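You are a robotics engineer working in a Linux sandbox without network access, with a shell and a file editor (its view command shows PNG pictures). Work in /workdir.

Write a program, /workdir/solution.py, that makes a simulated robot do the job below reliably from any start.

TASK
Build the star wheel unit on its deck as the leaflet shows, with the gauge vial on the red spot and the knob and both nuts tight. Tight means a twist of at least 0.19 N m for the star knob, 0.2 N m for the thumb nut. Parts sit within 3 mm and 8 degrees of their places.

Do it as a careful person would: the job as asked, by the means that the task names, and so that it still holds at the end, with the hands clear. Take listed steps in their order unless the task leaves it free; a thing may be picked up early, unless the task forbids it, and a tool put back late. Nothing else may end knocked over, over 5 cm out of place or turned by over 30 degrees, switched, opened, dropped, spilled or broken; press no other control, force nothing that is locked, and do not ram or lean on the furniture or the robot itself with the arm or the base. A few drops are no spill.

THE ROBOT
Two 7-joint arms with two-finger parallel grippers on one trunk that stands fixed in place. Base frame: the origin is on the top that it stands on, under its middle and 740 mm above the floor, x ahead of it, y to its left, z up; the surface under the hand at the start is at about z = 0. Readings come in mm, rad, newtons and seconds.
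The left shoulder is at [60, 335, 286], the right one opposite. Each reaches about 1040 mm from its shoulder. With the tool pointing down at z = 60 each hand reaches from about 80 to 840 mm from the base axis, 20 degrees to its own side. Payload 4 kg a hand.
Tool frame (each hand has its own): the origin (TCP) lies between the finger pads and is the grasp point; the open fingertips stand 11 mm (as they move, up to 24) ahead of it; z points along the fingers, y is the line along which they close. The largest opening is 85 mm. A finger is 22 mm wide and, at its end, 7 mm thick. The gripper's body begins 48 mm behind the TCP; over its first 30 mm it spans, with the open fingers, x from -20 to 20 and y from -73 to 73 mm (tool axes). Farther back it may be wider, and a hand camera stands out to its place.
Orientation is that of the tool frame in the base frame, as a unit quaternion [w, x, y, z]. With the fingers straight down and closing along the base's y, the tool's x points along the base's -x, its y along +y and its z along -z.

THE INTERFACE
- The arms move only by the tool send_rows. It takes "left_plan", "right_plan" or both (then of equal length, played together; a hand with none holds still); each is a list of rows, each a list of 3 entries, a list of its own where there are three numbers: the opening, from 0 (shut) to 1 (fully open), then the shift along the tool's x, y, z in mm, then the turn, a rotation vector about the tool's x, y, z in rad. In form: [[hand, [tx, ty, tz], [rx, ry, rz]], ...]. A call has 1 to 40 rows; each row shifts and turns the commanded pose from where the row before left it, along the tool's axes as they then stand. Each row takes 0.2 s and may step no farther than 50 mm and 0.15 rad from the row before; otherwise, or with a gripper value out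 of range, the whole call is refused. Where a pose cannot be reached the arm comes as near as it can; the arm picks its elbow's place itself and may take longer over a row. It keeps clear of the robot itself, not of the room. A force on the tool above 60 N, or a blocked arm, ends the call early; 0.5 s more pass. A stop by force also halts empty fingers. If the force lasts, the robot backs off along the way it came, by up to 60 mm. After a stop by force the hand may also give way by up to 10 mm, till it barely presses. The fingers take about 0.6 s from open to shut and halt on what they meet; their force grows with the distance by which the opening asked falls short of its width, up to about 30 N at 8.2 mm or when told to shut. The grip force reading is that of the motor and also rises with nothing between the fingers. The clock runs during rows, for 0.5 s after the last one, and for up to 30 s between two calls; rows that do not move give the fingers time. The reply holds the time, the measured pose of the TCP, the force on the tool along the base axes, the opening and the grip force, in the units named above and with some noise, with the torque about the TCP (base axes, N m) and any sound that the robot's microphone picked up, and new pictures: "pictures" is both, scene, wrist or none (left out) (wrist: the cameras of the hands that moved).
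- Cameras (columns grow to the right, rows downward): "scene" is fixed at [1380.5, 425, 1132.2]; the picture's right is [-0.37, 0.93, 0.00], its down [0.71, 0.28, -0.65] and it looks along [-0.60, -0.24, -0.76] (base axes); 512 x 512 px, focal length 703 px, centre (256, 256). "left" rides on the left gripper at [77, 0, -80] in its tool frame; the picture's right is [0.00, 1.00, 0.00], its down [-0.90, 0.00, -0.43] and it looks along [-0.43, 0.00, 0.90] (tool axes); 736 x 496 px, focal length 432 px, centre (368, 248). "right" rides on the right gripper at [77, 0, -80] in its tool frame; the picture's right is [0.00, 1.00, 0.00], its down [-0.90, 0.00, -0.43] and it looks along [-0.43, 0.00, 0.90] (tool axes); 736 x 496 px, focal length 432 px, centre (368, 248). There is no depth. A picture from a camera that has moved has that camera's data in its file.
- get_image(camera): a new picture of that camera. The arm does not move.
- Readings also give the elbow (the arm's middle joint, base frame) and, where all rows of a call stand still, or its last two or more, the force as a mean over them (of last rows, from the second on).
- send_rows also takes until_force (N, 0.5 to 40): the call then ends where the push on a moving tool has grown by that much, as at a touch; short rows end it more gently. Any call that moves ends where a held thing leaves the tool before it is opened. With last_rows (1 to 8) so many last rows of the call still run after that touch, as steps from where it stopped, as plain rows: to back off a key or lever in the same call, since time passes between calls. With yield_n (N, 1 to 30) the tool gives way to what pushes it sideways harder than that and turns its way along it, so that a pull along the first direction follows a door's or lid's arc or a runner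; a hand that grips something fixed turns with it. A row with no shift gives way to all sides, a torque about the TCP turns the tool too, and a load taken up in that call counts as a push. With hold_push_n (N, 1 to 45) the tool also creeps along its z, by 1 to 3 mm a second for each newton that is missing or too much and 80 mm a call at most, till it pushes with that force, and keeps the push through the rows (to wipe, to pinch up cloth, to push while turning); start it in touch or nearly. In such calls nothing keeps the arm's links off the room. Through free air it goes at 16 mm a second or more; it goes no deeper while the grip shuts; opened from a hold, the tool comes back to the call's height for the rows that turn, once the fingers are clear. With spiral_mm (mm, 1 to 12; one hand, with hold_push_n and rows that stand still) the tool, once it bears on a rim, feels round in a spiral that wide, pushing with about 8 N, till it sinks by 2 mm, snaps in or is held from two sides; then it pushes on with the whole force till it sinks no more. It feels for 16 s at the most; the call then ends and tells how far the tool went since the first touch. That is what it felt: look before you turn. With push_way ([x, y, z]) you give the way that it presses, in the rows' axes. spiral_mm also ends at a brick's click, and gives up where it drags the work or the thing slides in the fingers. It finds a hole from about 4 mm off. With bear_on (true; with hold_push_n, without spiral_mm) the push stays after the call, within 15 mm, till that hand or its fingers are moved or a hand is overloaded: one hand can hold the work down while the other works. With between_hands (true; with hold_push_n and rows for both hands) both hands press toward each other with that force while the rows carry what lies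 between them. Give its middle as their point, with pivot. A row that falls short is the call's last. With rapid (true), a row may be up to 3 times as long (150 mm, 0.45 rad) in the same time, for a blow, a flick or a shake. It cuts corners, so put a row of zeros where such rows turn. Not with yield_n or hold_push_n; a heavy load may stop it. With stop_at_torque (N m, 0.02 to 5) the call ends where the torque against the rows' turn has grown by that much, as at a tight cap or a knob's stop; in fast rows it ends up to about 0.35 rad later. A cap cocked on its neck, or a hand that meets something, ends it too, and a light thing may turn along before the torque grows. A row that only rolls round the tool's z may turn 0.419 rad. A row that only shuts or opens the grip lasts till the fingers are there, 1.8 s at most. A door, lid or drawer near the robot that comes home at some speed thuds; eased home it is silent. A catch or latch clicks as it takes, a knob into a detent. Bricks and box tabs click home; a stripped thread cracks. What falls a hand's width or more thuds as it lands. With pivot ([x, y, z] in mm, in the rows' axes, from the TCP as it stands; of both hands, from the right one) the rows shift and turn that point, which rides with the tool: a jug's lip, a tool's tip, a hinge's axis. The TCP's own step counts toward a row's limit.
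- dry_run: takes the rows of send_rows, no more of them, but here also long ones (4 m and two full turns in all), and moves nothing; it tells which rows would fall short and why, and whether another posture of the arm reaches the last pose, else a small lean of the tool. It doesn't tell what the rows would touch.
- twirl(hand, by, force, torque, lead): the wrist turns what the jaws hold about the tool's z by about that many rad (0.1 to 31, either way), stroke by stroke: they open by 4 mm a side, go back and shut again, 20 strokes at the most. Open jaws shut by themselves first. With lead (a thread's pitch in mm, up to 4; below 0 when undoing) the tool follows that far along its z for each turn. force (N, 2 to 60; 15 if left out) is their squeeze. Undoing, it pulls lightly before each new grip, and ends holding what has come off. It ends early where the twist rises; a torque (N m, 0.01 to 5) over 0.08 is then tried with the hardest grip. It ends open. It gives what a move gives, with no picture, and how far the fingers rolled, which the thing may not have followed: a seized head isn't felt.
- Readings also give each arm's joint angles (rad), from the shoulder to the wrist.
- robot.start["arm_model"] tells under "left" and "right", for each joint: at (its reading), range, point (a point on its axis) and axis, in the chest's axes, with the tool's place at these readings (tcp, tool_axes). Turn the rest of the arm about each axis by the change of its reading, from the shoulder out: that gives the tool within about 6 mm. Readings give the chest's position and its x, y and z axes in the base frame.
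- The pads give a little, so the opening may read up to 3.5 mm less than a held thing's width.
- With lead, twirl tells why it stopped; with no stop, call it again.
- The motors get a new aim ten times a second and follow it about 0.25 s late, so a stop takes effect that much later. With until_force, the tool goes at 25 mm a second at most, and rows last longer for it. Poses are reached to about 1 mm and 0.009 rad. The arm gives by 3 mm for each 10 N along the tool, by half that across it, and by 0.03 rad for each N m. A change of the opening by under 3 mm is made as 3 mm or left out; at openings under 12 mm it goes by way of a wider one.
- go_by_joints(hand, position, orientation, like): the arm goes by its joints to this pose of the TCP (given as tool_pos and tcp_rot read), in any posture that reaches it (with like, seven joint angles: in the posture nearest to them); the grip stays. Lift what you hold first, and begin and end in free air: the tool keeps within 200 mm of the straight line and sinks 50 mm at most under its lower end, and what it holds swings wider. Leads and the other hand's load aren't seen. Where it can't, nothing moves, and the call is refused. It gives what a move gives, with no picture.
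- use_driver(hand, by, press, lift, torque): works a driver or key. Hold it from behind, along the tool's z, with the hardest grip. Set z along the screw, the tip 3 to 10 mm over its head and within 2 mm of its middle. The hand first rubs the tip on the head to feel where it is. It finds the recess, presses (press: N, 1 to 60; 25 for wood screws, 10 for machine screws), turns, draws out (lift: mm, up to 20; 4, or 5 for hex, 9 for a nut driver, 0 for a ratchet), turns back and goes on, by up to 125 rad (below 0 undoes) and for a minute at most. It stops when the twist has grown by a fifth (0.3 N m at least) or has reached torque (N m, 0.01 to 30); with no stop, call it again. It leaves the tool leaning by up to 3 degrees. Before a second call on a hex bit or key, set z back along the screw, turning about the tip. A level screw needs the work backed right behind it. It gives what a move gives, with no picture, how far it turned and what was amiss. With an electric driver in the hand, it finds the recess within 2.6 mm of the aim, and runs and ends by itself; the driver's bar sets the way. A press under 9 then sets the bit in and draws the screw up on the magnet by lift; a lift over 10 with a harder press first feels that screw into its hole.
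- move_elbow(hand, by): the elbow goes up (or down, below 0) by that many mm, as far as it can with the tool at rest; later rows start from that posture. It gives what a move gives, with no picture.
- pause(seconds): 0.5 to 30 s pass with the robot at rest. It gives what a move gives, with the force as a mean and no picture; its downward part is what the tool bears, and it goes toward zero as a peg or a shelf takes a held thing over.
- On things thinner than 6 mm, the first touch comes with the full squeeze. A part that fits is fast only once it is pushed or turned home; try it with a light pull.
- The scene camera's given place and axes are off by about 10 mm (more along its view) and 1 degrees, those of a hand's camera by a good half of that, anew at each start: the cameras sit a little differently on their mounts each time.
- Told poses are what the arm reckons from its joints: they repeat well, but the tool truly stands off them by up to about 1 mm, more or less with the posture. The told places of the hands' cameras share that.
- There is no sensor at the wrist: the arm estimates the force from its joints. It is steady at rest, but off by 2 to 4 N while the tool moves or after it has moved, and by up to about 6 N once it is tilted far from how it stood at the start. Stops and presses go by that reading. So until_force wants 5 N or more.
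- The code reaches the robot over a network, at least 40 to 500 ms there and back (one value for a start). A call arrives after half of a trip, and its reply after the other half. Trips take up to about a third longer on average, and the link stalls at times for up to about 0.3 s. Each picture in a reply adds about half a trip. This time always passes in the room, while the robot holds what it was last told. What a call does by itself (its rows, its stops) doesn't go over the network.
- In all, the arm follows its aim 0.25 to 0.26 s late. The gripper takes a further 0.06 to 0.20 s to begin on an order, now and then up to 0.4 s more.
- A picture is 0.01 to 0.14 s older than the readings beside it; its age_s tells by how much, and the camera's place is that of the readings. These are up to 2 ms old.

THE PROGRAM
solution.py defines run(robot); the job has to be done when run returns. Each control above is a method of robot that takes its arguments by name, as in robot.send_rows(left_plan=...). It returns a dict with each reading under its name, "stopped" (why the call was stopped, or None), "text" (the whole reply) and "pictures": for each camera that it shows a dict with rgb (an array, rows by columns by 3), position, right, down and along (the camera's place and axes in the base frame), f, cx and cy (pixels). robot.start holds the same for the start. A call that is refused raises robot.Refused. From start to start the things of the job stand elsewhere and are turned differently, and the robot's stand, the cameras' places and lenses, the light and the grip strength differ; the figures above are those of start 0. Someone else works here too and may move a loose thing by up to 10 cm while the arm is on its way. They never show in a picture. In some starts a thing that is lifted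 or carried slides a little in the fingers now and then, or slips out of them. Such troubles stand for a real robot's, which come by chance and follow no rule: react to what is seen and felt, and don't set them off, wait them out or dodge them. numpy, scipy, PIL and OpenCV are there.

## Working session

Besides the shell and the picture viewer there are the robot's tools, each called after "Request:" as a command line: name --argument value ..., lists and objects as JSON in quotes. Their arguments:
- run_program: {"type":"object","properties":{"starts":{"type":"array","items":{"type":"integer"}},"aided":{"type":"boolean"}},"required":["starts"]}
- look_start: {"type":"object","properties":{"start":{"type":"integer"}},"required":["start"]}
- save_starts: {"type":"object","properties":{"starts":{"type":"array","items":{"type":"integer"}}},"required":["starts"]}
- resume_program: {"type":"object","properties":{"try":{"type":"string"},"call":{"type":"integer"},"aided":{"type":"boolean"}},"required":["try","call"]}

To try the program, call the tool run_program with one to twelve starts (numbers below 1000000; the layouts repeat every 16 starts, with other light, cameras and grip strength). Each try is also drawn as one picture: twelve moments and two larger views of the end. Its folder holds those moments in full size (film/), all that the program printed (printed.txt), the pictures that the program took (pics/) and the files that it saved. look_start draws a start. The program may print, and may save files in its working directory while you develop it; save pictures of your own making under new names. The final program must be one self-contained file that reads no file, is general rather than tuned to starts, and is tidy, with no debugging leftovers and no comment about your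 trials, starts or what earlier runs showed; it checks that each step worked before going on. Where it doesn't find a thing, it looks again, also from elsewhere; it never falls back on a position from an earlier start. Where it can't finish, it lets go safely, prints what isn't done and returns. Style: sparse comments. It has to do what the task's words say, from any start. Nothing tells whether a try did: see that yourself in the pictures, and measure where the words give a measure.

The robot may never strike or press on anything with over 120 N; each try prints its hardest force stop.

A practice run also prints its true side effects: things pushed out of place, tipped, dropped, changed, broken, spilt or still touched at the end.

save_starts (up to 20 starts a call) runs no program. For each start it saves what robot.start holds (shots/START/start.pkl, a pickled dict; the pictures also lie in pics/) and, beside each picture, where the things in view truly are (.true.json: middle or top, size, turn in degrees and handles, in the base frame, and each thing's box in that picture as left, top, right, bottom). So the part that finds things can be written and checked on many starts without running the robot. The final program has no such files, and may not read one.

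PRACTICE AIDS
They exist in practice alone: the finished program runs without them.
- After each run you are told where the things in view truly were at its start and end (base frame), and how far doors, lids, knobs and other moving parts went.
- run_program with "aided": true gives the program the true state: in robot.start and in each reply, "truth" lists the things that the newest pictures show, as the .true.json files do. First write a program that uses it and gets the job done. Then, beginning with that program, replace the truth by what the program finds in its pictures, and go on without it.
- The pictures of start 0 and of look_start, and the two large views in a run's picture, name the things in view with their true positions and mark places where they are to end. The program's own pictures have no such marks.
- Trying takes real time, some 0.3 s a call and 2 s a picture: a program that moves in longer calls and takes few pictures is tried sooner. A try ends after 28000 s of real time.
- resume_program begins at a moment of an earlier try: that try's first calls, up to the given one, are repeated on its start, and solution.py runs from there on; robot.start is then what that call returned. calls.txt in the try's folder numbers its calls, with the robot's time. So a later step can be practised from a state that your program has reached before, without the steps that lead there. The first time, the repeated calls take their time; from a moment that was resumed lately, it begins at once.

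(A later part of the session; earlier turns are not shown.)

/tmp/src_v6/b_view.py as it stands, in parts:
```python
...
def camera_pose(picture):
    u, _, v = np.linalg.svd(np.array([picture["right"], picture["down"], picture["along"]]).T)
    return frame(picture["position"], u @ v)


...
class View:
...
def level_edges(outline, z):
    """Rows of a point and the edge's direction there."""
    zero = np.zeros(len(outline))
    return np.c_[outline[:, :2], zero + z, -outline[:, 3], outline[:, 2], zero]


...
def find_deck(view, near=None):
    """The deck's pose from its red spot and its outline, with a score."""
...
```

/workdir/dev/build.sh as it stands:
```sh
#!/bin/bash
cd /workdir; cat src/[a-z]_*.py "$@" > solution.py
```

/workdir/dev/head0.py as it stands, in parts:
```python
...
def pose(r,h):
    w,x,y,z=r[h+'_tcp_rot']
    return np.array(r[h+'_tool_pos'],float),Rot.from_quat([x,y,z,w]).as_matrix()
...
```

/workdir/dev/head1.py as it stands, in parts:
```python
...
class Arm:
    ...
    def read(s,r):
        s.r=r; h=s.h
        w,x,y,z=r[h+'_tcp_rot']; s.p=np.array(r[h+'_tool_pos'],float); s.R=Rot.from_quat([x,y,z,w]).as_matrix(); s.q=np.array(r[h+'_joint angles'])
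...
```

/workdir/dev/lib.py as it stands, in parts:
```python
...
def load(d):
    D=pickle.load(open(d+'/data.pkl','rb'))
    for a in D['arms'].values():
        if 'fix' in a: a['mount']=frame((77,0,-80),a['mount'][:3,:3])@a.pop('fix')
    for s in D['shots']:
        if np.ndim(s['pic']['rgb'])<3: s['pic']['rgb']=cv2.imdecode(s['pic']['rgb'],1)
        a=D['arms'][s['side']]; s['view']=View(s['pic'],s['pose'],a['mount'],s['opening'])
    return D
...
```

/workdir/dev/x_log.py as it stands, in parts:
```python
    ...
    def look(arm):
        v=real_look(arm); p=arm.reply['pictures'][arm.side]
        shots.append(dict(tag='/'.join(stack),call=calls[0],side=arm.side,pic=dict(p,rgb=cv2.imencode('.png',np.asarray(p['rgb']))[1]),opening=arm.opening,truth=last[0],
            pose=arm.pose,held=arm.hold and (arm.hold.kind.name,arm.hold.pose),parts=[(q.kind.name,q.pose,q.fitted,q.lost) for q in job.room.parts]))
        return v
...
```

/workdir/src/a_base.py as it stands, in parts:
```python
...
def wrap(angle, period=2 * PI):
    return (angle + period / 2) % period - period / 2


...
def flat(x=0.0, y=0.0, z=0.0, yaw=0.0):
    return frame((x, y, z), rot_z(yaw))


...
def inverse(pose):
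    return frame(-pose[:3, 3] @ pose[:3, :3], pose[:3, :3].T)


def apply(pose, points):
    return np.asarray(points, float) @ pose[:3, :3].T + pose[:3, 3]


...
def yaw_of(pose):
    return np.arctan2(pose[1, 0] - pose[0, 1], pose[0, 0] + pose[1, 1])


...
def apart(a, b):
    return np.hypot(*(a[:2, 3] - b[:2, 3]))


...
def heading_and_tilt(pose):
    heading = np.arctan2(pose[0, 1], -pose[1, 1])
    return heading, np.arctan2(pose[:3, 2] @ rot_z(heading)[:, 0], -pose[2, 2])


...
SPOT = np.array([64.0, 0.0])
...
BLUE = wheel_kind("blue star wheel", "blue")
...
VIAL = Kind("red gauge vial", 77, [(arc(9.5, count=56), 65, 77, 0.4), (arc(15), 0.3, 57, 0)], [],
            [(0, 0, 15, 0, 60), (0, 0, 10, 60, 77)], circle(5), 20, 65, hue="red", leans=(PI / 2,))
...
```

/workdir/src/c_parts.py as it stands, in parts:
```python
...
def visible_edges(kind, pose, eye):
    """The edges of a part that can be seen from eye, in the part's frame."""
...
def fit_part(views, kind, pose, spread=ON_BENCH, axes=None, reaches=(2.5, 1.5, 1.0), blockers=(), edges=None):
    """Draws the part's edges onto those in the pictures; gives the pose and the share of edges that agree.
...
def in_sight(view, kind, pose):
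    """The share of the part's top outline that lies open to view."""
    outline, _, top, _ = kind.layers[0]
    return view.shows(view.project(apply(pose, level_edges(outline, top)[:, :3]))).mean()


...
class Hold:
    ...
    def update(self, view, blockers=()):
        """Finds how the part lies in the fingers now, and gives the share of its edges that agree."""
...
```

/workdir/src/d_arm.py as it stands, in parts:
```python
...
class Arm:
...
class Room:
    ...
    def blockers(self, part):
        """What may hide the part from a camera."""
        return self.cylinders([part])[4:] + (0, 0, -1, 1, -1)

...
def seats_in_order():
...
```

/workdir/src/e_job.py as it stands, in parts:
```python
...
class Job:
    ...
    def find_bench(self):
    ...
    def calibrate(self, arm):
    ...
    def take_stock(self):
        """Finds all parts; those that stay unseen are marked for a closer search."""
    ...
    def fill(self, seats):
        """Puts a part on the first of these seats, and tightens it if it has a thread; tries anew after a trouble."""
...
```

View /workdir/runs/047_start163/film.png

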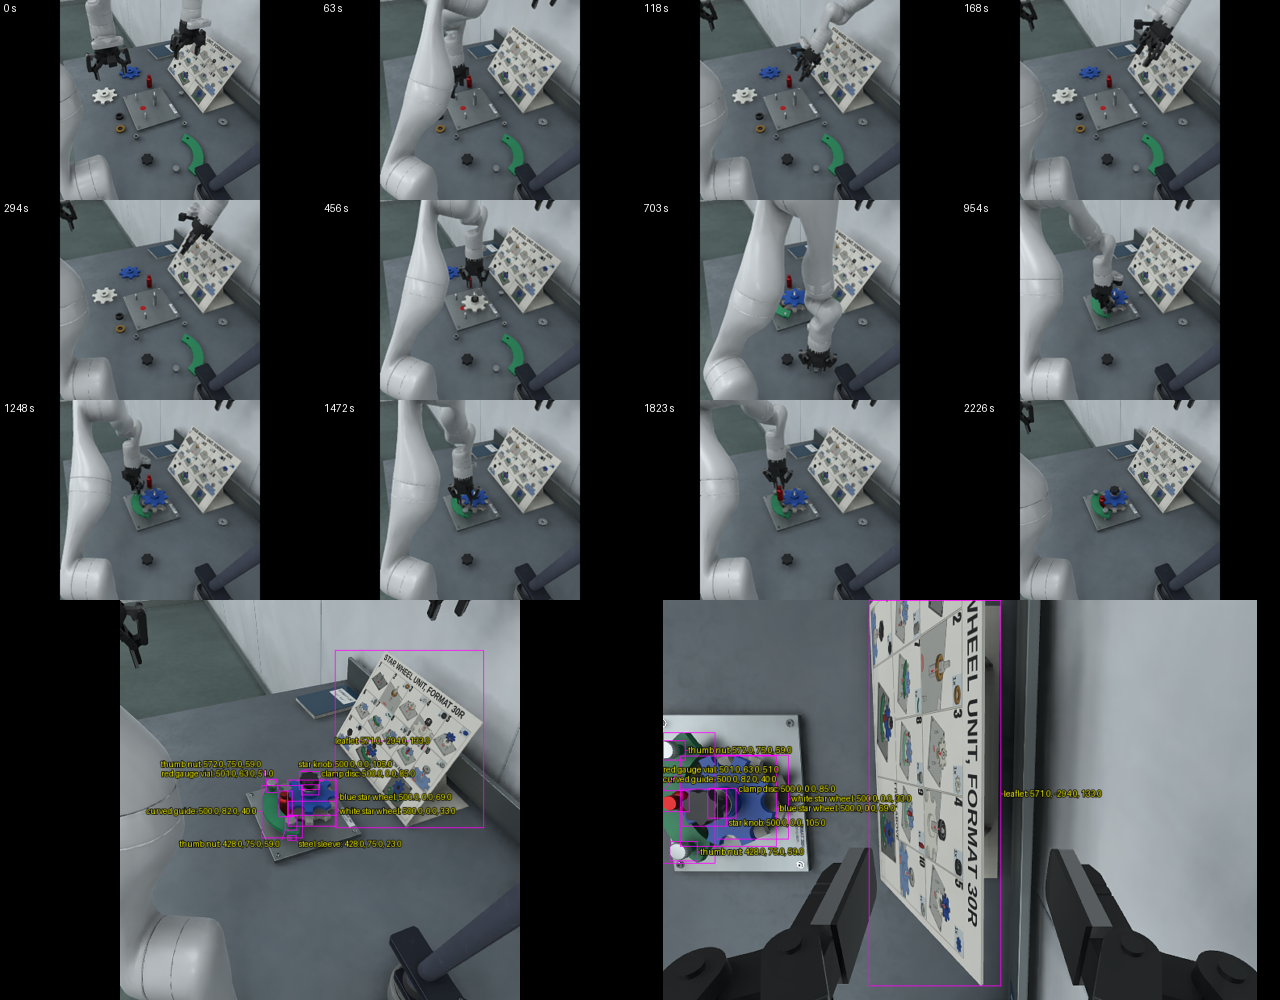

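View /workdir/runs/047_start162/film.png

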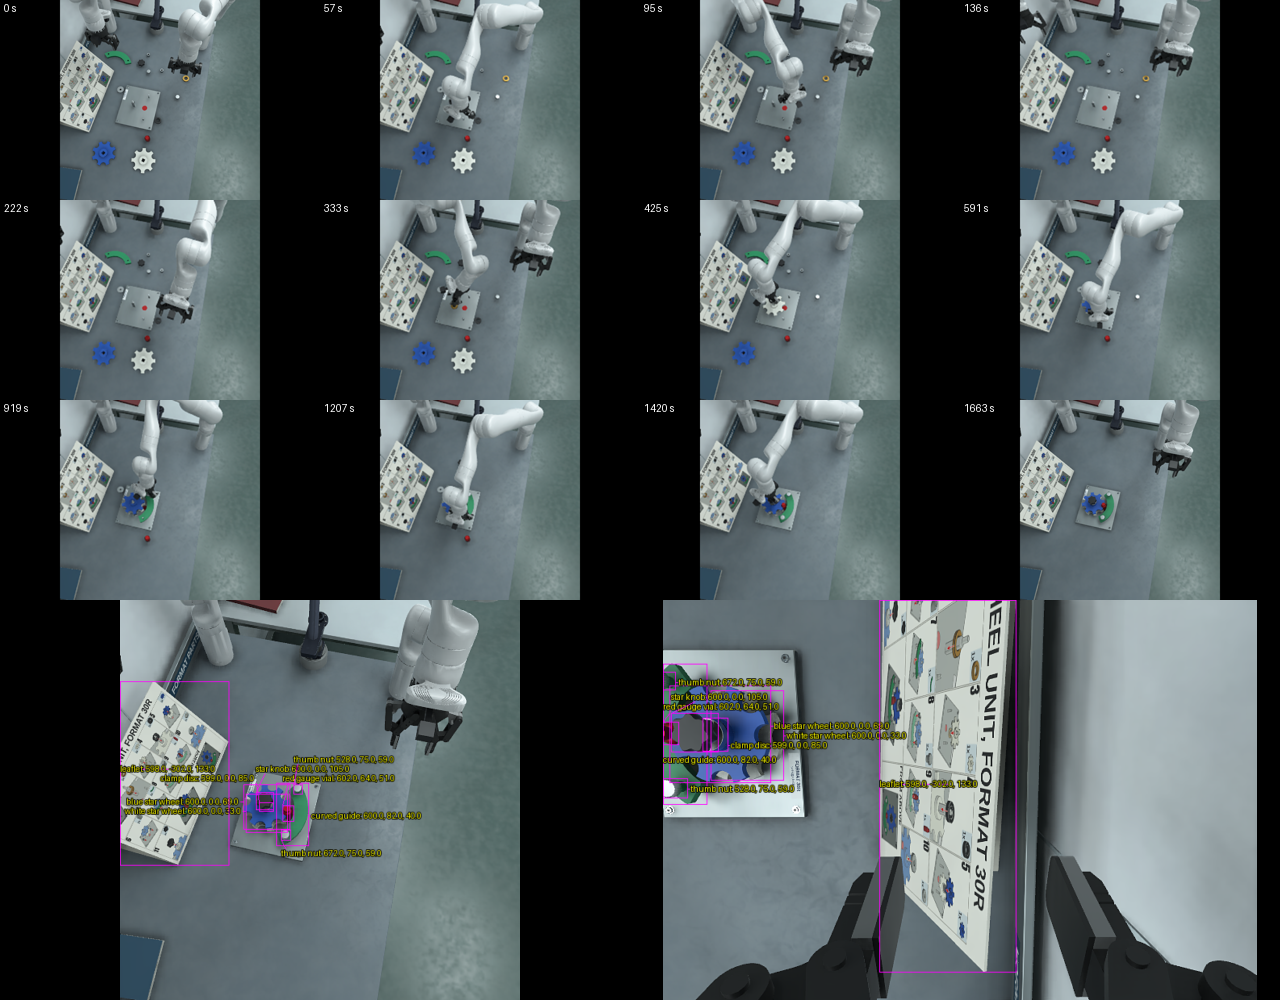

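```bash
cd /workdir; cat dev/sheet.py; ls runs/047_start163/pics | grep png | wc -l; ls runs/047_start163/pics | grep png | tail -70 | tr '\n' ' '; sed -n '560,600p' runs/047_start163/calls.txt | cut -c1-170
```

```text
import sys,glob,cv2,numpy as np
d,a,b=sys.argv[1],int(sys.argv[2]),int(sys.argv[3]); T=[]
for f in sorted(glob.glob(d+'/pics/*.png'),key=lambda f:int(f.split('/')[-1].split('_')[0])):
    n=int(f.split('/')[-1].split('_')[0])
    if a<=n<=b and 'scene' not in f: T.append(cv2.putText(cv2.resize(cv2.imread(f),(368,248)),f.split('/')[-1][:-4],(5,20),0,.6,(0,255,255),2))
T=T[:24]; T+=[np.zeros_like(T[0])]*(-len(T)%4)
cv2.imwrite(sys.argv[4],np.vstack([np.hstack(T[i:i+4]) for i in range(0,len(T),4)]))
155
446_left.png 461_left.png 465_left.png 474_left.png 476_left.png 478_left.png 481_left.png 486_left.png 497_left.png 500_left.png 511_left.png 520_left.png 529_left.png 535_left.png 541_left.png 547_left.png 552_left.png 563_left.png 566_left.png 577_left.png 586_left.png 595_left.png 603_left.png 608_left.png 619_left.png 631_left.png 639_left.png 647_left.png 653_left.png 664_left.png 667_left.png 673_right.png 675_right.png 684_right.png 688_right.png 690_right.png 692_right.png 703_right.png 706_right.png 713_right.png 715_right.png 717_right.png 741_left.png 748_left.png 756_right.png 758_right.png 764_right.png 778_left.png 783_left.png 794_left.png 797_left.png 814_left.png 816_left.png 820_left.png 826_left.png 829_left.png 838_left.png 841_right.png 846_right.png 857_right.png 861_right.png 876_left.png 878_left.png 883_left.png 886_left.png 893_left.png 902_left.png 909_left.png 916_left.png 925_left.png 560 1467.3 s move_elbow
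561 1468.4 s move_elbow
562 1470.6 s send_rows
563 1471.6 s send_rows
564 1472.8 s send_rows
565 1473.8 s send_rows
566 1474.9 s send_rows
567 1476.1 s send_rows
568 1478.8 s send_rows
569 1479.9 s send_rows
570 1480.9 s send_rows
571 1510.8 s twirl
572 1511.8 s send_rows
573 1514.8 s send_rows
574 1515.8 s send_rows
575 1517.1 s send_rows
576 1518.1 s send_rows
577 1519.1 s send_rows
578 1520.1 s send_rows
579 1531.9 s twirl
580 1533.0 s send_rows
581 1534.0 s send_rows
582 1535.1 s send_rows
583 1536.3 s send_rows
584 1537.3 s send_rows
585 1538.4 s send_rows
586 1539.4 s send_rows
587 1540.4 s send_rows
588 1542.1 s send_rows
589 1546.9 s send_rows
590 1547.9 s send_rows
591 1549.3 s send_rows
592 1550.3 s send_rows
593 1551.4 s send_rows
594 1552.4 s send_rows
595 1553.4 s send_rows
596 1554.7 s send_rows
597 1555.7 s send_rows
598 1556.8 s send_rows
599 1557.8 s send_rows
600 1560.0 s send_rows
```

```bash
cd /workdir; python dev/sheet.py runs/047_start163 647 838 /tmp/m.png
```

```text
(no output)
```

View /tmp/m.png

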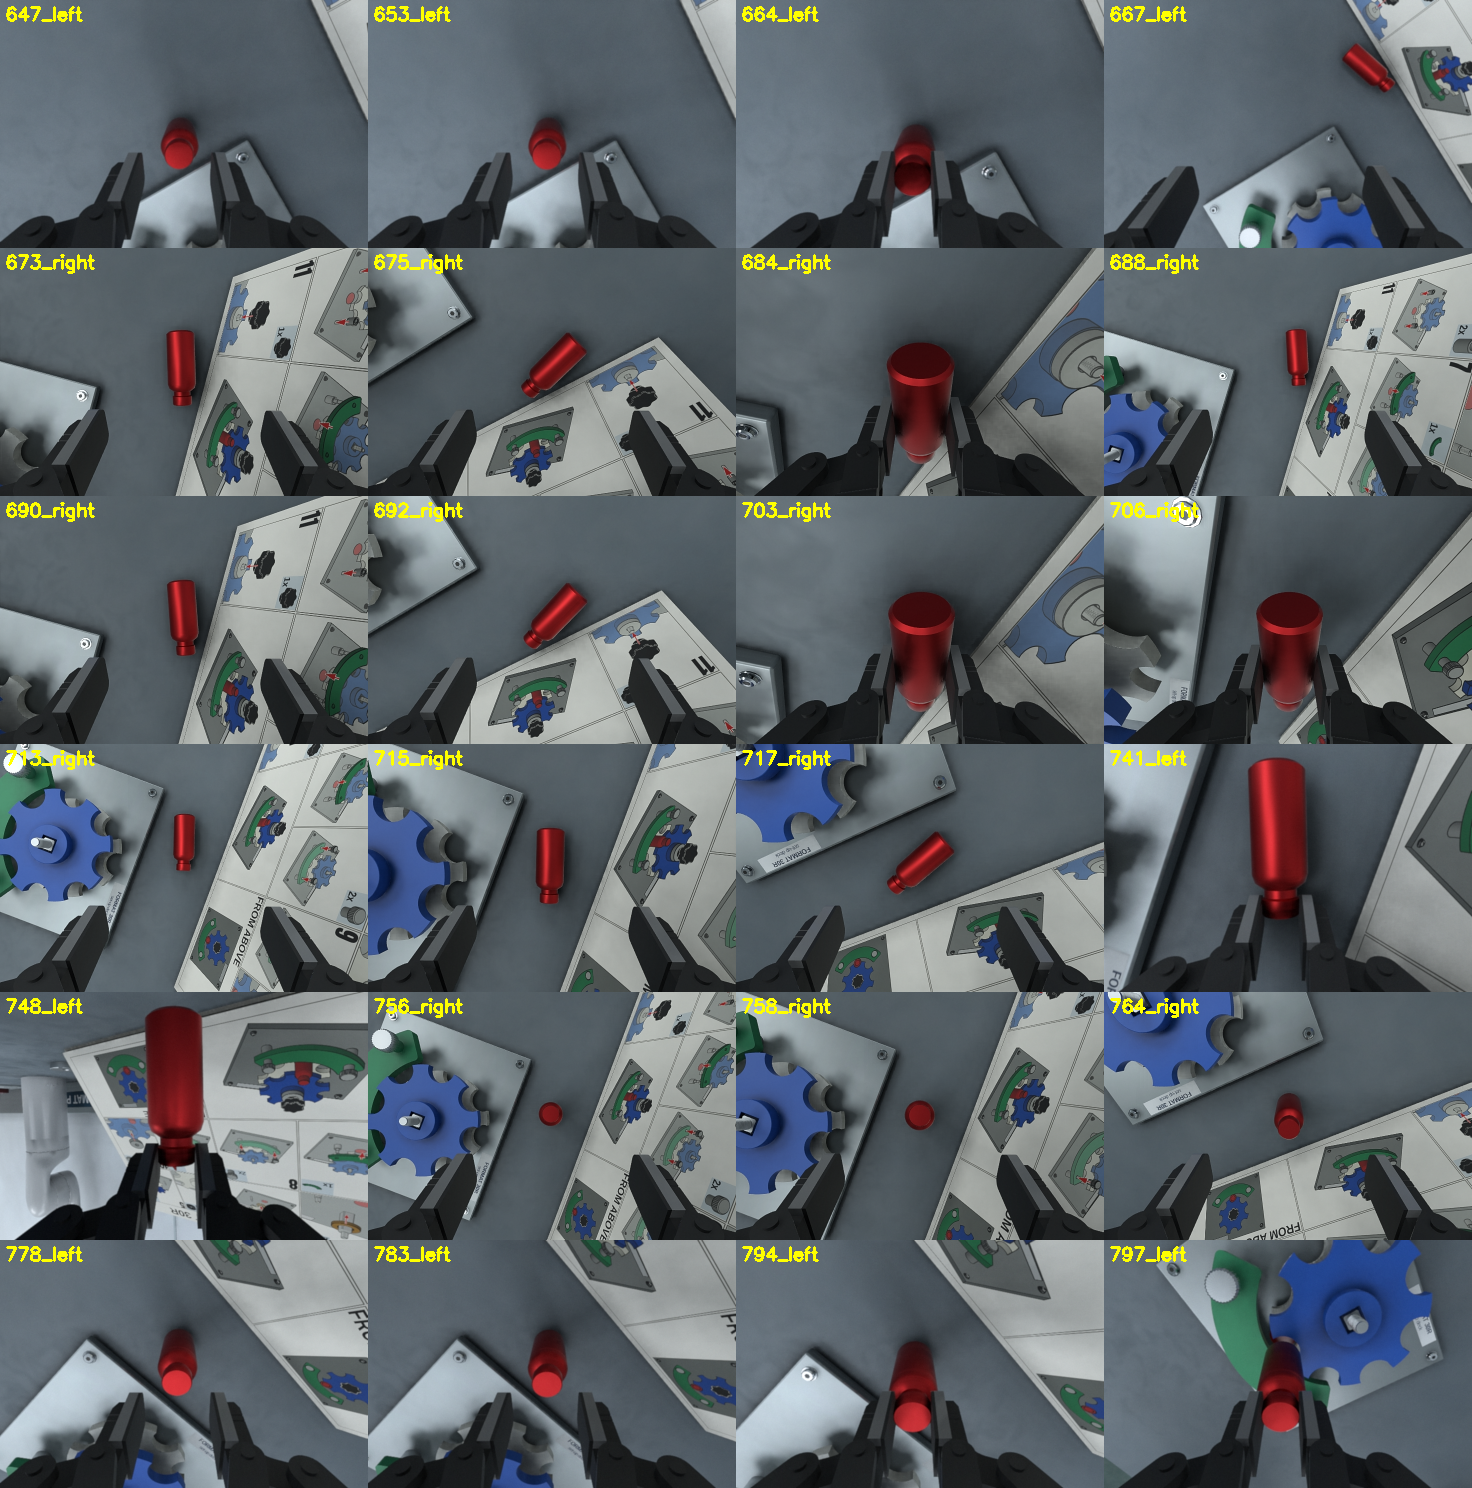

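Request:
run_program --starts '[166,167,168,169,170,171]'

```text
start 166: the program ran to its end; ended at 1631 s after 576 calls; force stops 0; side effects: none; picture: runs/048_start166/film.png
truly, at the start (base frame, mm): bronze collar middle [558.0, 293.0, 5.0], turned 82.0 degrees; white star wheel middle [802.0, 176.0, 11.0], turned 2.0 degrees; black spacer middle [408.0, -71.0, 7.0], turned -7.0 degrees; blue star wheel middle [825.0, -87.0, 11.0], turned 153.0 degrees; curved guide middle [259.0, -142.0, 6.0], turned 119.0 degrees; red gauge vial middle [973.0, -216.0, 39.0], turned -5.0 degrees; clamp disc middle [401.0, 49.0, 5.0], turned -88.0 degrees; steel sleeve middle [258.0, 123.0, 11.0], turned 152.0 degrees; steel sleeve middle [303.0, 62.0, 11.0], turned 136.0 degrees; star knob middle [419.0, 206.0, 14.0], turned 16.0 degrees; thumb nut middle [474.0, -168.0, 13.0], turned 75.0 degrees; thumb nut middle [162.0, 2.0, 13.0], turned 128.0 degrees; leaflet middle [678.0, -313.0, 133.0], turned -180.0 degrees
truly, at the end (base frame, mm): white star wheel middle [600.0, 0.0, 33.0], turned 0.0 degrees; blue star wheel middle [600.0, 0.0, 69.0], turned 90.0 degrees; curved guide middle [600.0, 82.0, 40.0], turned 180.0 degrees; red gauge vial middle [601.0, 65.0, 51.0], turned -57.0 degrees; clamp disc middle [600.0, 0.0, 85.0], turned -79.0 degrees; star knob middle [600.0, 0.0, 105.0], turned 12.0 degrees; thumb nut middle [672.0, 75.0, 59.0], turned 69.0 degrees; thumb nut middle [528.0, 75.0, 59.0], turned 141.0 degrees; leaflet middle [678.0, -313.0, 133.0], turned -180.0 degrees
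The star wheel unit is built.

start 167: the program ran to its end; ended at 1458 s after 570 calls; force stops 0; side effects: none; picture: runs/048_start167/film.png
truly, at the start (base frame, mm): bronze collar middle [572.0, 184.0, 5.0], turned 92.0 degrees; white star wheel middle [827.0, 129.0, 11.0], turned 9.0 degrees; black spacer middle [408.0, 27.0, 7.0], turned -74.0 degrees; blue star wheel middle [916.0, -48.0, 11.0], turned -179.0 degrees; curved guide middle [298.0, -135.0, 6.0], turned 168.0 degrees; red gauge vial middle [762.0, -125.0, 39.0], turned -113.0 degrees; clamp disc middle [608.0, -143.0, 5.0], turned 78.0 degrees; steel sleeve middle [660.0, 173.0, 11.0], turned 162.0 degrees; steel sleeve middle [275.0, 7.0, 11.0], turned 35.0 degrees; star knob middle [208.0, 43.0, 14.0], turned -58.0 degrees; thumb nut middle [347.0, -17.0, 13.0], turned -74.0 degrees; thumb nut middle [455.0, 197.0, 13.0], turned 103.0 degrees; leaflet middle [651.0, -298.0, 133.0], turned 179.0 degrees
truly, at the end (base frame, mm): white star wheel middle [600.0, 0.0, 33.0], turned -1.0 degrees; blue star wheel middle [600.0, 0.0, 69.0], turned -90.0 degrees; curved guide middle [600.0, 82.0, 40.0], turned 180.0 degrees; red gauge vial middle [600.0, 65.0, 51.0], turned -65.0 degrees; clamp disc middle [599.0, 0.0, 85.0], turned 88.0 degrees; star knob middle [600.0, 0.0, 105.0], turned -14.0 degrees; thumb nut middle [528.0, 75.0, 59.0], turned -74.0 degrees; thumb nut middle [672.0, 75.0, 59.0], turned 71.0 degrees; leaflet middle [651.0, -298.0, 133.0], turned 179.0 degrees
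The star wheel unit is built.

start 168: the program ran to its end; ended at 1572 s after 577 calls; force stops 0; side effects: none; picture: runs/048_start168/film.png
truly, at the start (base frame, mm): bronze collar middle [489.0, -20.0, 5.0], turned 163.0 degrees; white star wheel middle [215.0, 317.0, 11.0], turned 121.0 degrees; black spacer middle [370.0, -334.0, 7.0], turned -146.0 degrees; blue star wheel middle [412.0, 278.0, 11.0], turned 93.0 degrees; curved guide middle [236.0, -259.0, 6.0], turned 88.0 degrees; red gauge vial middle [404.0, 467.0, 39.0], turned 75.0 degrees; clamp disc middle [446.0, -138.0, 5.0], turned 4.0 degrees; steel sleeve middle [224.0, -120.0, 11.0], turned -179.0 degrees; steel sleeve middle [307.0, -139.0, 11.0], turned 16.0 degrees; star knob middle [450.0, -270.0, 14.0], turned -117.0 degrees; thumb nut middle [366.0, -188.0, 13.0], turned 116.0 degrees; thumb nut middle [572.0, -281.0, 13.0], turned -104.0 degrees; leaflet middle [639.0, 50.0, 133.0], turned -90.0 degrees
truly, at the end (base frame, mm): white star wheel middle [350.0, 50.0, 33.0], turned 0.0 degrees; blue star wheel middle [350.0, 50.0, 69.0], turned 91.0 degrees; curved guide middle [268.0, 50.0, 40.0], turned -90.0 degrees; red gauge vial middle [286.0, 50.0, 51.0], turned 8.0 degrees; clamp disc middle [351.0, 50.0, 85.0], turned 9.0 degrees; steel sleeve middle [275.0, 123.0, 23.0], turned -154.0 degrees; steel sleeve middle [275.0, -23.0, 23.0], turned -26.0 degrees; star knob middle [350.0, 50.0, 105.0], turned -53.0 degrees; thumb nut middle [275.0, -22.0, 59.0], turned 92.0 degrees; thumb nut middle [275.0, 122.0, 59.0], turned -70.0 degrees
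The star wheel unit is built.

start 169: the program ran to its end; ended at 1630 s after 622 calls; force stops 0; side effects: none; picture: runs/048_start169/film.png
truly, at the start (base frame, mm): bronze collar middle [273.0, 125.0, 5.0], turned 132.0 degrees; white star wheel middle [706.0, 248.0, 11.0], turned -75.0 degrees; black spacer middle [373.0, 68.0, 7.0], turned -178.0 degrees; blue star wheel middle [842.0, -11.0, 11.0], turned 159.0 degrees; curved guide middle [311.0, -121.0, 6.0], turned 168.0 degrees; red gauge vial middle [979.0, -27.0, 39.0], turned -107.0 degrees; clamp disc middle [358.0, -19.0, 5.0], turned -109.0 degrees; steel sleeve middle [599.0, 216.0, 11.0], turned 12.0 degrees; steel sleeve middle [416.0, 16.0, 11.0], turned 131.0 degrees; star knob middle [268.0, 221.0, 14.0], turned 71.0 degrees; thumb nut middle [276.0, -218.0, 13.0], turned -157.0 degrees; thumb nut middle [523.0, -137.0, 13.0], turned -180.0 degrees; leaflet middle [621.0, -295.0, 133.0], turned -180.0 degrees
truly, at the end (base frame, mm): white star wheel middle [600.0, 0.0, 33.0], turned -91.0 degrees; blue star wheel middle [600.0, 0.0, 69.0], turned 89.0 degrees; curved guide middle [600.0, 82.0, 40.0], turned 180.0 degrees; red gauge vial middle [600.0, 64.0, 51.0], turned -25.0 degrees; clamp disc middle [599.0, 0.0, 85.0], turned -89.0 degrees; steel sleeve middle [527.0, 75.0, 23.0], turned -5.0 degrees; star knob middle [600.0, 0.0, 105.0], turned 46.0 degrees; thumb nut middle [672.0, 75.0, 59.0], turned -142.0 degrees; thumb nut middle [528.0, 75.0, 59.0], turned 168.0 degrees; leaflet middle [621.0, -295.0, 133.0], turned -180.0 degrees
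The star wheel unit is built.

start 170: the program ran to its end; ended at 1689 s after 670 calls; force stops 0; side effects: none; picture: runs/048_start170/film.png
truly, at the start (base frame, mm): bronze collar middle [430.0, -126.0, 5.0], turned 144.0 degrees; white star wheel middle [748.0, 280.0, 11.0], turned 44.0 degrees; black spacer middle [325.0, 124.0, 7.0], turned -174.0 degrees; blue star wheel middle [853.0, -74.0, 11.0], turned -7.0 degrees; curved guide middle [291.0, -231.0, 6.0], turned 101.0 degrees; red gauge vial middle [792.0, 140.0, 39.0], turned -56.0 degrees; clamp disc middle [314.0, -44.0, 5.0], turned -26.0 degrees; steel sleeve middle [244.0, 128.0, 11.0], turned -140.0 degrees; steel sleeve middle [470.0, 281.0, 11.0], turned 27.0 degrees; star knob middle [175.0, 164.0, 14.0], turned -69.0 degrees; thumb nut middle [446.0, 143.0, 13.0], turned 128.0 degrees; thumb nut middle [386.0, 73.0, 13.0], turned 168.0 degrees; leaflet middle [600.0, -288.0, 133.0], turned -180.0 degrees
truly, at the end (base frame, mm): white star wheel middle [600.0, 0.0, 33.0], turned 0.0 degrees; blue star wheel middle [600.0, 0.0, 69.0], turned -90.0 degrees; curved guide middle [600.0, 82.0, 40.0], turned -180.0 degrees; red gauge vial middle [601.0, 64.0, 51.0], turned -71.0 degrees; clamp disc middle [600.0, 0.0, 85.0], turned 0.0 degrees; steel sleeve middle [528.0, 75.0, 23.0], turned 139.0 degrees; steel sleeve middle [672.0, 75.0, 23.0], turned 50.0 degrees; star knob middle [600.0, 0.0, 105.0], turned -83.0 degrees; thumb nut middle [528.0, 75.0, 59.0], turned 101.0 degrees; thumb nut middle [672.0, 75.0, 59.0], turned 158.0 degrees; leaflet middle [600.0, -288.0, 133.0], turned -180.0 degrees
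Trying again: the black spacer is not where it was
The star wheel unit is built.

start 171: the program ran to its end; ended at 1401 s after 565 calls; force stops 0; side effects: none; picture: runs/048_start171/film.png
truly, at the start (base frame, mm): bronze collar middle [385.0, -1.0, 5.0], turned -92.0 degrees; white star wheel middle [887.0, 180.0, 11.0], turned -44.0 degrees; black spacer middle [528.0, -143.0, 7.0], turned -82.0 degrees; blue star wheel middle [830.0, -85.0, 11.0], turned -57.0 degrees; curved guide middle [224.0, -201.0, 6.0], turned 6.0 degrees; red gauge vial middle [910.0, 40.0, 39.0], turned 45.0 degrees; clamp disc middle [194.0, -4.0, 5.0], turned 140.0 degrees; steel sleeve middle [750.0, 172.0, 11.0], turned -101.0 degrees; steel sleeve middle [231.0, 90.0, 11.0], turned 153.0 degrees; star knob middle [410.0, 145.0, 14.0], turned 162.0 degrees; thumb nut middle [317.0, -85.0, 13.0], turned -78.0 degrees; thumb nut middle [529.0, 174.0, 13.0], turned -124.0 degrees; leaflet middle [587.0, -294.0, 133.0], turned -179.0 degrees
truly, at the end (base frame, mm): white star wheel middle [600.0, 0.0, 33.0], turned -1.0 degrees; blue star wheel middle [600.0, 0.0, 69.0], turned -1.0 degrees; curved guide middle [600.0, 82.0, 40.0], turned -180.0 degrees; red gauge vial middle [602.0, 65.0, 51.0], turned -26.0 degrees; clamp disc middle [600.0, 0.0, 85.0], turned 178.0 degrees; steel sleeve middle [673.0, 75.0, 23.0], turned -72.0 degrees; star knob middle [600.0, 0.0, 105.0], turned 165.0 degrees; thumb nut middle [528.0, 75.0, 59.0], turned -77.0 degrees; thumb nut middle [672.0, 75.0, 59.0], turned -136.0 degrees; leaflet middle [587.0, -294.0, 133.0], turned -179.0 degrees
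The star wheel unit is built.
```

```bash
cd /workdir; ls runs/048_start171/pics | grep png | tr '\n' ' '; cat runs/048_start171/pics/000_left.json; echo; f=$(ls runs/048_start171/pics/*left.json | sed -n 5p); cat $f; echo; cat dev/t_146.py | head -40
```

```text
000_left.png 000_right.png 000_scene.png 007_left.png 008_right.png 009_scene.png 012_left.png 014_left.png 020_left.png 023_left.png 026_left.png 028_left.png 031_left.png 038_right.png 041_right.png 043_right.png 046_right.png 048_right.png 051_right.png 059_right.png 069_left.png 076_right.png 081_right.png 088_left.png 091_left.png 093_left.png 096_left.png 099_left.png 108_left.png 118_left.png 128_left.png 130_left.png 136_left.png 148_left.png 152_left.png 163_left.png 168_left.png 172_left.png 181_left.png 184_left.png 191_left.png 193_left.png 196_left.png 205_left.png 208_left.png 218_left.png 220_left.png 226_left.png 235_left.png 239_left.png 246_left.png 248_left.png 253_left.png 263_left.png 266_left.png 276_left.png 278_left.png 283_left.png 295_left.png 303_left.png 312_left.png 317_left.png 322_left.png 333_left.png 336_left.png 346_left.png 352_left.png 361_left.png 369_left.png 378_left.png 385_left.png 388_left.png 397_left.png 400_left.png 411_left.png 418_left.png 426_left.png 434_left.png 440_left.png 448_left.png 453_left.png 464_left.png 470_left.png 478_left.png 483_left.png 492_left.png 495_left.png 511_left.png 514_left.png 519_left.png 530_left.png 534_left.png 542_left.png 544_left.png 549_left.png 557_left.png 561_left.png 571_left.png 580_left.png 588_left.png 596_left.png 604_left.png {"position": [409.1, 244.6, 402.5], "right": [-0.0006, 1.0, -0.0015], "down": [0.9024, 0.0012, 0.4309], "along": [0.4309, -0.0011, -0.9024], "f": 432.0, "cx": 368.0, "cy": 248.0, "age_s": 0.12}
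{"position": [501.4, -52.1, 233.9], "right": [-0.9359, 0.3521, 0.0017], "down": [0.3188, 0.8457, 0.4279], "along": [0.1492, 0.401, -0.9039], "f": 432.0, "cx": 368.0, "cy": 248.0, "age_s": 0.099}
exec(open('/workdir/dev/lib.py').read())
d='runs/041_start146'
D=pickle.load(open('runs/040_start139/data.pkl','rb')); st=D['start']
class Rb: start=st
nominal={a.side:a.mount for a in Job(Rb).arms}
for n in (178,183,197,199,201,204,206):
    f=glob.glob(d+'/pics/%d_*.json'%n)[0]; pic=json.load(open(f)); pic['rgb']=cv2.imread(f[:-4]+'png')[...,::-1]
    tool=camera_pose(pic)@inverse(nominal['left']); v=View(pic,tool,nominal['left'],60 if n not in(197,199,201) else 85)
    fd=find_parts([v],WHITE,np.array([894,132,0.]),120,.3)
    print(n,'tool',tool[:3,3].round(1),np.round(heading_and_tilt(tool),2),[(p.middle.round(),round(p.score,2),round(np.degrees(yaw_of(p.pose)))) for p in fd[:1]])
    if n in(197,201):
        for px,a in blobs((redness(v.image/v.grey)>.25),150): print('   red',v.on_plane(px,15)[0].round(),a)
```

```bash
cd /workdir; cat > dev/t_spot.py <<'E'
exec(open('/workdir/dev/lib.py').read())
D0=pickle.load(open('runs/040_start139/data.pkl','rb'))
class Rb: start=D0['start']
nominal={a.side:a.mount for a in Job(Rb).arms}; del D0
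def pics(d):
    out=[]
    for f in sorted(glob.glob(d+'/pics/*.json')):
        if 'true' in f: continue
        n,side=f.split('/')[-1][:-5].split('_'); out.append((int(n),side,f))
    return sorted(out)
def pic(f):
    p=json.load(open(f)); p['rgb']=cv2.imread(f[:-4]+'png')[...,::-1]; return p
def measure(d):
    P=pics(d); st={s:pic(f) for n,s,f in P if n==0}
    told={s:nominal[s] for s in nominal}
    hand=[(n,s,f) for n,s,f in P if s!='scene' and n>0]
    V=[View(st['scene'])]+[View(pic(f)) for n,s,f in hand[:2]]
    deck0,_=max((find_deck(v) for v in V),key=lambda f:f[1])
    cal={}
    for side in('left','right'):
        vs=[View(p,camera_pose(p)@inverse(told[side]),told[side]) for p in [pic(f) for n,s,f in hand[2:16] if s==side][:7]]
        sg=[(v,*find_deck(v,deck0)) for v in vs]; sg=[(v,k) for v,k,sc in sg if sc>.35]
        cal[side]=calibrate(told[side],vs,sg)
    rows=[]
    for n,s,f in hand[-22:]:
        p=pic(f); mount,deck,_=cal[s]; v=View(p,camera_pose(p)@inverse(told[s]),mount,55)
        vial=deck@flat(*SPOT)
        if in_sight(v,VIAL,vial)<.9: continue
        e=level_edges(VIAL.layers[0][0],77)
        pv,sv=fit_part([v],VIAL,vial,(3,3,.05,5e-4,5e-4,.01),reaches=(3,2,1.2),edges=e)
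        blue=deck@flat(z=46); others=[(*apply(deck,(*SPOT,0))[:2],15,0,89),(*deck[:2,3],23,90,130)]
        e=visible_edges(BLUE,blue,v.eye); e=e[(np.hypot(*e[:,:2].T)>30)&(e[:,2]>5)]
        pb,sb=fit_part([v],BLUE,blue,(2,2,.05,5e-4,5e-4,.05),blockers=others,edges=e)
        if sv<.7 or sb<.4: continue
        o=apply(inverse(deck),pv[:3,3])[:2]-SPOT; b=apply(inverse(deck),pb[:3,3])[:2]
        rows.append((n,*o,*(o-b),np.degrees(yaw_of(inverse(deck)@pb)),sv,sb))
    return np.array(rows)
if __name__=='__main__':
  for d in sys.argv[1:]:
    try: R=measure(d)
    except Exception as e: print(d,'failed',e); continue
    if len(sys.argv)<4: print(R)
    if len(R): print(d[5:],'n',len(R),'first: rel',R[0,3:5],'blue %.1f'%R[0,5],' last: rel',R[-1,3:5],'blue %.1f'%R[-1,5],'|%.2f|'%np.hypot(*R[-1,3:5]),flush=True)
E
python dev/t_spot.py runs/048_start171 runs/047_start162
```

```text
[[511.     0.43  -1.77   0.26  -2.14  -0.84   0.91   0.82]]
048_start171 n 1 first: rel [ 0.26 -2.14] blue -0.8  last: rel [ 0.26 -2.14] blue -0.8 |2.15|
[[581.    -0.54  -1.57  -0.86  -1.75  -1.57   0.98   0.86]]
047_start162 n 1 first: rel [-0.86 -1.75] blue -1.6  last: rel [-0.86 -1.75] blue -1.6 |1.95|
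```

```bash
cd /workdir; export OMP_NUM_THREADS=1; python dev/t_spot.py runs/038* runs/039* runs/041_start14[45]  > /tmp/a.txt 2>&1 & python dev/t_spot.py runs/041_start14[678] runs/041_start152 runs/047* runs/048* > /tmp/b.txt 2>&1; wait; cat /tmp/a.txt /tmp/b.txt
```

```text
038_start132 n 1 first: rel [0.71 0.25] blue 0.1  last: rel [0.71 0.25] blue 0.1 |0.76|
038_start133 n 1 first: rel [-1.28  0.51] blue 0.2  last: rel [-1.28  0.51] blue 0.2 |1.37|
038_start134 n 1 first: rel [-0.21  0.42] blue -0.6  last: rel [-0.21  0.42] blue -0.6 |0.47|
038_start135 n 1 first: rel [-0.75 -0.53] blue -0.5  last: rel [-0.75 -0.53] blue -0.5 |0.92|
runs/038_start136 failed list index out of range
038_start137 n 7 first: rel [-0.05 -0.22] blue 0.6  last: rel [-0.44 -0.33] blue 0.5 |0.55|
039_start139 n 1 first: rel [-0.08 -1.62] blue -1.0  last: rel [-0.08 -1.62] blue -1.0 |1.62|
039_start141 n 1 first: rel [-1.13 -0.64] blue -1.1  last: rel [-1.13 -0.64] blue -1.1 |1.30|
039_start142 n 1 first: rel [-0.78 -0.4 ] blue -0.1  last: rel [-0.78 -0.4 ] blue -0.1 |0.88|
runs/039_start143 failed list index out of range
041_start144 n 2 first: rel [-0.32  0.79] blue 0.3  last: rel [-0.76  0.42] blue 0.3 |0.87|
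041_start145 n 1 first: rel [0.23 0.93] blue 0.4  last: rel [0.23 0.93] blue 0.4 |0.96|
041_start146 n 1 first: rel [ 0.01 -0.56] blue 0.4  last: rel [ 0.01 -0.56] blue 0.4 |0.56|
041_start147 n 1 first: rel [-0.31 -1.11] blue -0.4  last: rel [-0.31 -1.11] blue -0.4 |1.15|
041_start148 n 1 first: rel [-0.92 -0.41] blue -0.8  last: rel [-0.92 -0.41] blue -0.8 |1.00|
041_start152 n 1 first: rel [ 0.98 -1.25] blue -0.2  last: rel [ 0.98 -1.25] blue -0.2 |1.59|
047_start160 n 2 first: rel [0.42 0.81] blue 0.2  last: rel [-0.23  0.86] blue 0.1 |0.89|
047_start161 n 1 first: rel [-0.79 -0.34] blue -0.0  last: rel [-0.79 -0.34] blue -0.0 |0.86|
047_start162 n 1 first: rel [-0.86 -1.75] blue -1.6  last: rel [-0.86 -1.75] blue -1.6 |1.95|
047_start163 n 1 first: rel [-0.78 -0.99] blue -0.7  last: rel [-0.78 -0.99] blue -0.7 |1.26|
047_start164 n 1 first: rel [-0.76  0.2 ] blue -0.2  last: rel [-0.76  0.2 ] blue -0.2 |0.79|
047_start165 n 1 first: rel [ 0.27 -0.21] blue 0.1  last: rel [ 0.27 -0.21] blue 0.1 |0.35|
048_start167 n 1 first: rel [0.47 0.22] blue -0.6  last: rel [0.47 0.22] blue -0.6 |0.52|
048_start168 n 1 first: rel [-0.35  0.12] blue 0.6  last: rel [-0.35  0.12] blue 0.6 |0.37|
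048_start169 n 7 first: rel [-0.5  -0.46] blue -0.9  last: rel [-0.72 -0.31] blue -0.7 |0.79|
048_start170 n 7 first: rel [-0.5  -0.37] blue 0.1  last: rel [-0.65 -0.69] blue 0.0 |0.95|
048_start171 n 1 first: rel [ 0.26 -2.14] blue -0.8  last: rel [ 0.26 -2.14] blue -0.8 |2.15|
```

```bash
cd /workdir; cat > dev/x_spot.py <<'E'
def spy_vial(job):
    real=Arm.follow
    def follow(self,poses,**k):
        ok=real(self,poses,**k)
        h=self.hold
        if h and h.kind is VIAL and apart(self.pose@h.pose,self.deck@flat(*SPOT))<15:
            p=inverse(self.deck)@self.pose@h.pose
            LOG('  vial base',p[:3,3]-(*SPOT,0),'axis',p[:2,2]*100,'ok',ok,'f',np.round(self.reply[self.side+'_ft_force'],1),list(k))
        return ok
    Arm.follow=follow
    rp=Job.pocket
    def pocket(self,arm):
        r=rp(self,arm); LOG('  pocket',apply(inverse(arm.deck),r)-(*SPOT,0),'heading',wrap(heading_and_tilt(arm.pose)[0]-yaw_of(arm.deck)),'tilt',heading_and_tilt(arm.pose)[1]); return r
    Job.pocket=pocket
    rl=Job.lower
    def lower(self,arm,seat,target):
        r=rl(self,arm,seat,target)
        if seat.kind is VIAL: LOG('share',arm.hold.update(arm.look(),self.room.blockers(arm.hold.part))); arm.follow([arm.goal])
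        return r
    Job.lower=lower
def DEV_RUN(job):
    spy_vial(job)
    if not RESUME:
        job.find_bench()
        for arm in job.arms: job.calibrate(arm)
        job.take_stock()
    else:
        for p in job.room.parts: p.tight=p.fitted
    for seats in seats_in_order()[:8]:
        for i in range(len(seats)): job.fill(seats[i:])
E
dev/build.sh dev/x_log.py dev/x_spot.py
```

```text
(no output)
```

Request:
run_program --starts '[171,162]' --aided true

```text
start 171: the program ran to its end; ended at 1055 s after 459 calls; force stops 0; side effects: none; picture: runs/049_start171/film.png
truly, at the start (base frame, mm): bronze collar middle [385.0, -1.0, 5.0], turned -92.0 degrees; white star wheel middle [887.0, 180.0, 11.0], turned -44.0 degrees; black spacer middle [528.0, -143.0, 7.0], turned -82.0 degrees; blue star wheel middle [830.0, -85.0, 11.0], turned -57.0 degrees; curved guide middle [224.0, -201.0, 6.0], turned 6.0 degrees; red gauge vial middle [910.0, 40.0, 39.0], turned 45.0 degrees; clamp disc middle [194.0, -4.0, 5.0], turned 140.0 degrees; steel sleeve middle [750.0, 172.0, 11.0], turned -101.0 degrees; steel sleeve middle [231.0, 90.0, 11.0], turned 153.0 degrees; star knob middle [410.0, 145.0, 14.0], turned 162.0 degrees; thumb nut middle [317.0, -85.0, 13.0], turned -78.0 degrees; thumb nut middle [529.0, 174.0, 13.0], turned -124.0 degrees; leaflet middle [587.0, -294.0, 133.0], turned -179.0 degrees
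truly, at the end (base frame, mm): white star wheel middle [600.0, 0.0, 33.0], turned 0.0 degrees; blue star wheel middle [600.0, 0.0, 69.0], turned 0.0 degrees; curved guide middle [600.0, 82.0, 40.0], turned 180.0 degrees; red gauge vial middle [600.0, 65.0, 51.0], turned -26.0 degrees; steel sleeve middle [672.0, 75.0, 23.0], turned -73.0 degrees; star knob middle [410.0, 145.0, 14.0], turned 162.0 degrees; thumb nut middle [528.0, 75.0, 59.0], turned -77.0 degrees; thumb nut middle [672.0, 75.0, 59.0], turned -134.0 degrees; leaflet middle [587.0, -294.0, 133.0], turned -179.0 degrees
Trying again: the bronze collar is not where it was
time 1055.1 calls 459 real 1014

start 162: the program ran to its end; ended at 1302 s after 509 calls; force stops 0; side effects: none; picture: runs/049_start162/film.png
truly, at the start (base frame, mm): bronze collar middle [346.0, 273.0, 5.0], turned 158.0 degrees; white star wheel middle [894.0, 132.0, 11.0], turned 168.0 degrees; black spacer middle [657.0, 160.0, 7.0], turned 56.0 degrees; blue star wheel middle [905.0, -93.0, 11.0], turned -30.0 degrees; curved guide middle [284.0, -197.0, 6.0], turned -98.0 degrees; red gauge vial middle [777.0, 127.0, 39.0], turned 112.0 degrees; clamp disc middle [513.0, -115.0, 5.0], turned -26.0 degrees; steel sleeve middle [231.0, -4.0, 11.0], turned 56.0 degrees; steel sleeve middle [328.0, 110.0, 11.0], turned -86.0 degrees; star knob middle [304.0, -33.0, 14.0], turned 112.0 degrees; thumb nut middle [489.0, 244.0, 13.0], turned -6.0 degrees; thumb nut middle [356.0, 29.0, 13.0], turned 108.0 degrees; leaflet middle [598.0, -302.0, 133.0], turned 177.0 degrees
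truly, at the end (base frame, mm): white star wheel middle [600.0, 0.0, 33.0], turned 90.0 degrees; blue star wheel middle [600.0, 0.0, 69.0], turned -90.0 degrees; curved guide middle [600.0, 82.0, 40.0], turned 180.0 degrees; red gauge vial middle [600.0, 65.0, 51.0], turned 98.0 degrees; clamp disc middle [513.0, -115.0, 5.0], turned -26.0 degrees; star knob middle [304.0, -33.0, 14.0], turned 112.0 degrees; thumb nut middle [672.0, 75.0, 59.0], turned -46.0 degrees; thumb nut middle [528.0, 75.0, 59.0], turned 102.0 degrees; leaflet middle [598.0, -302.0, 133.0], turned 177.0 degrees
Trying again: the curved guide is not where it was
time 1301.4 calls 509 real 1157
```

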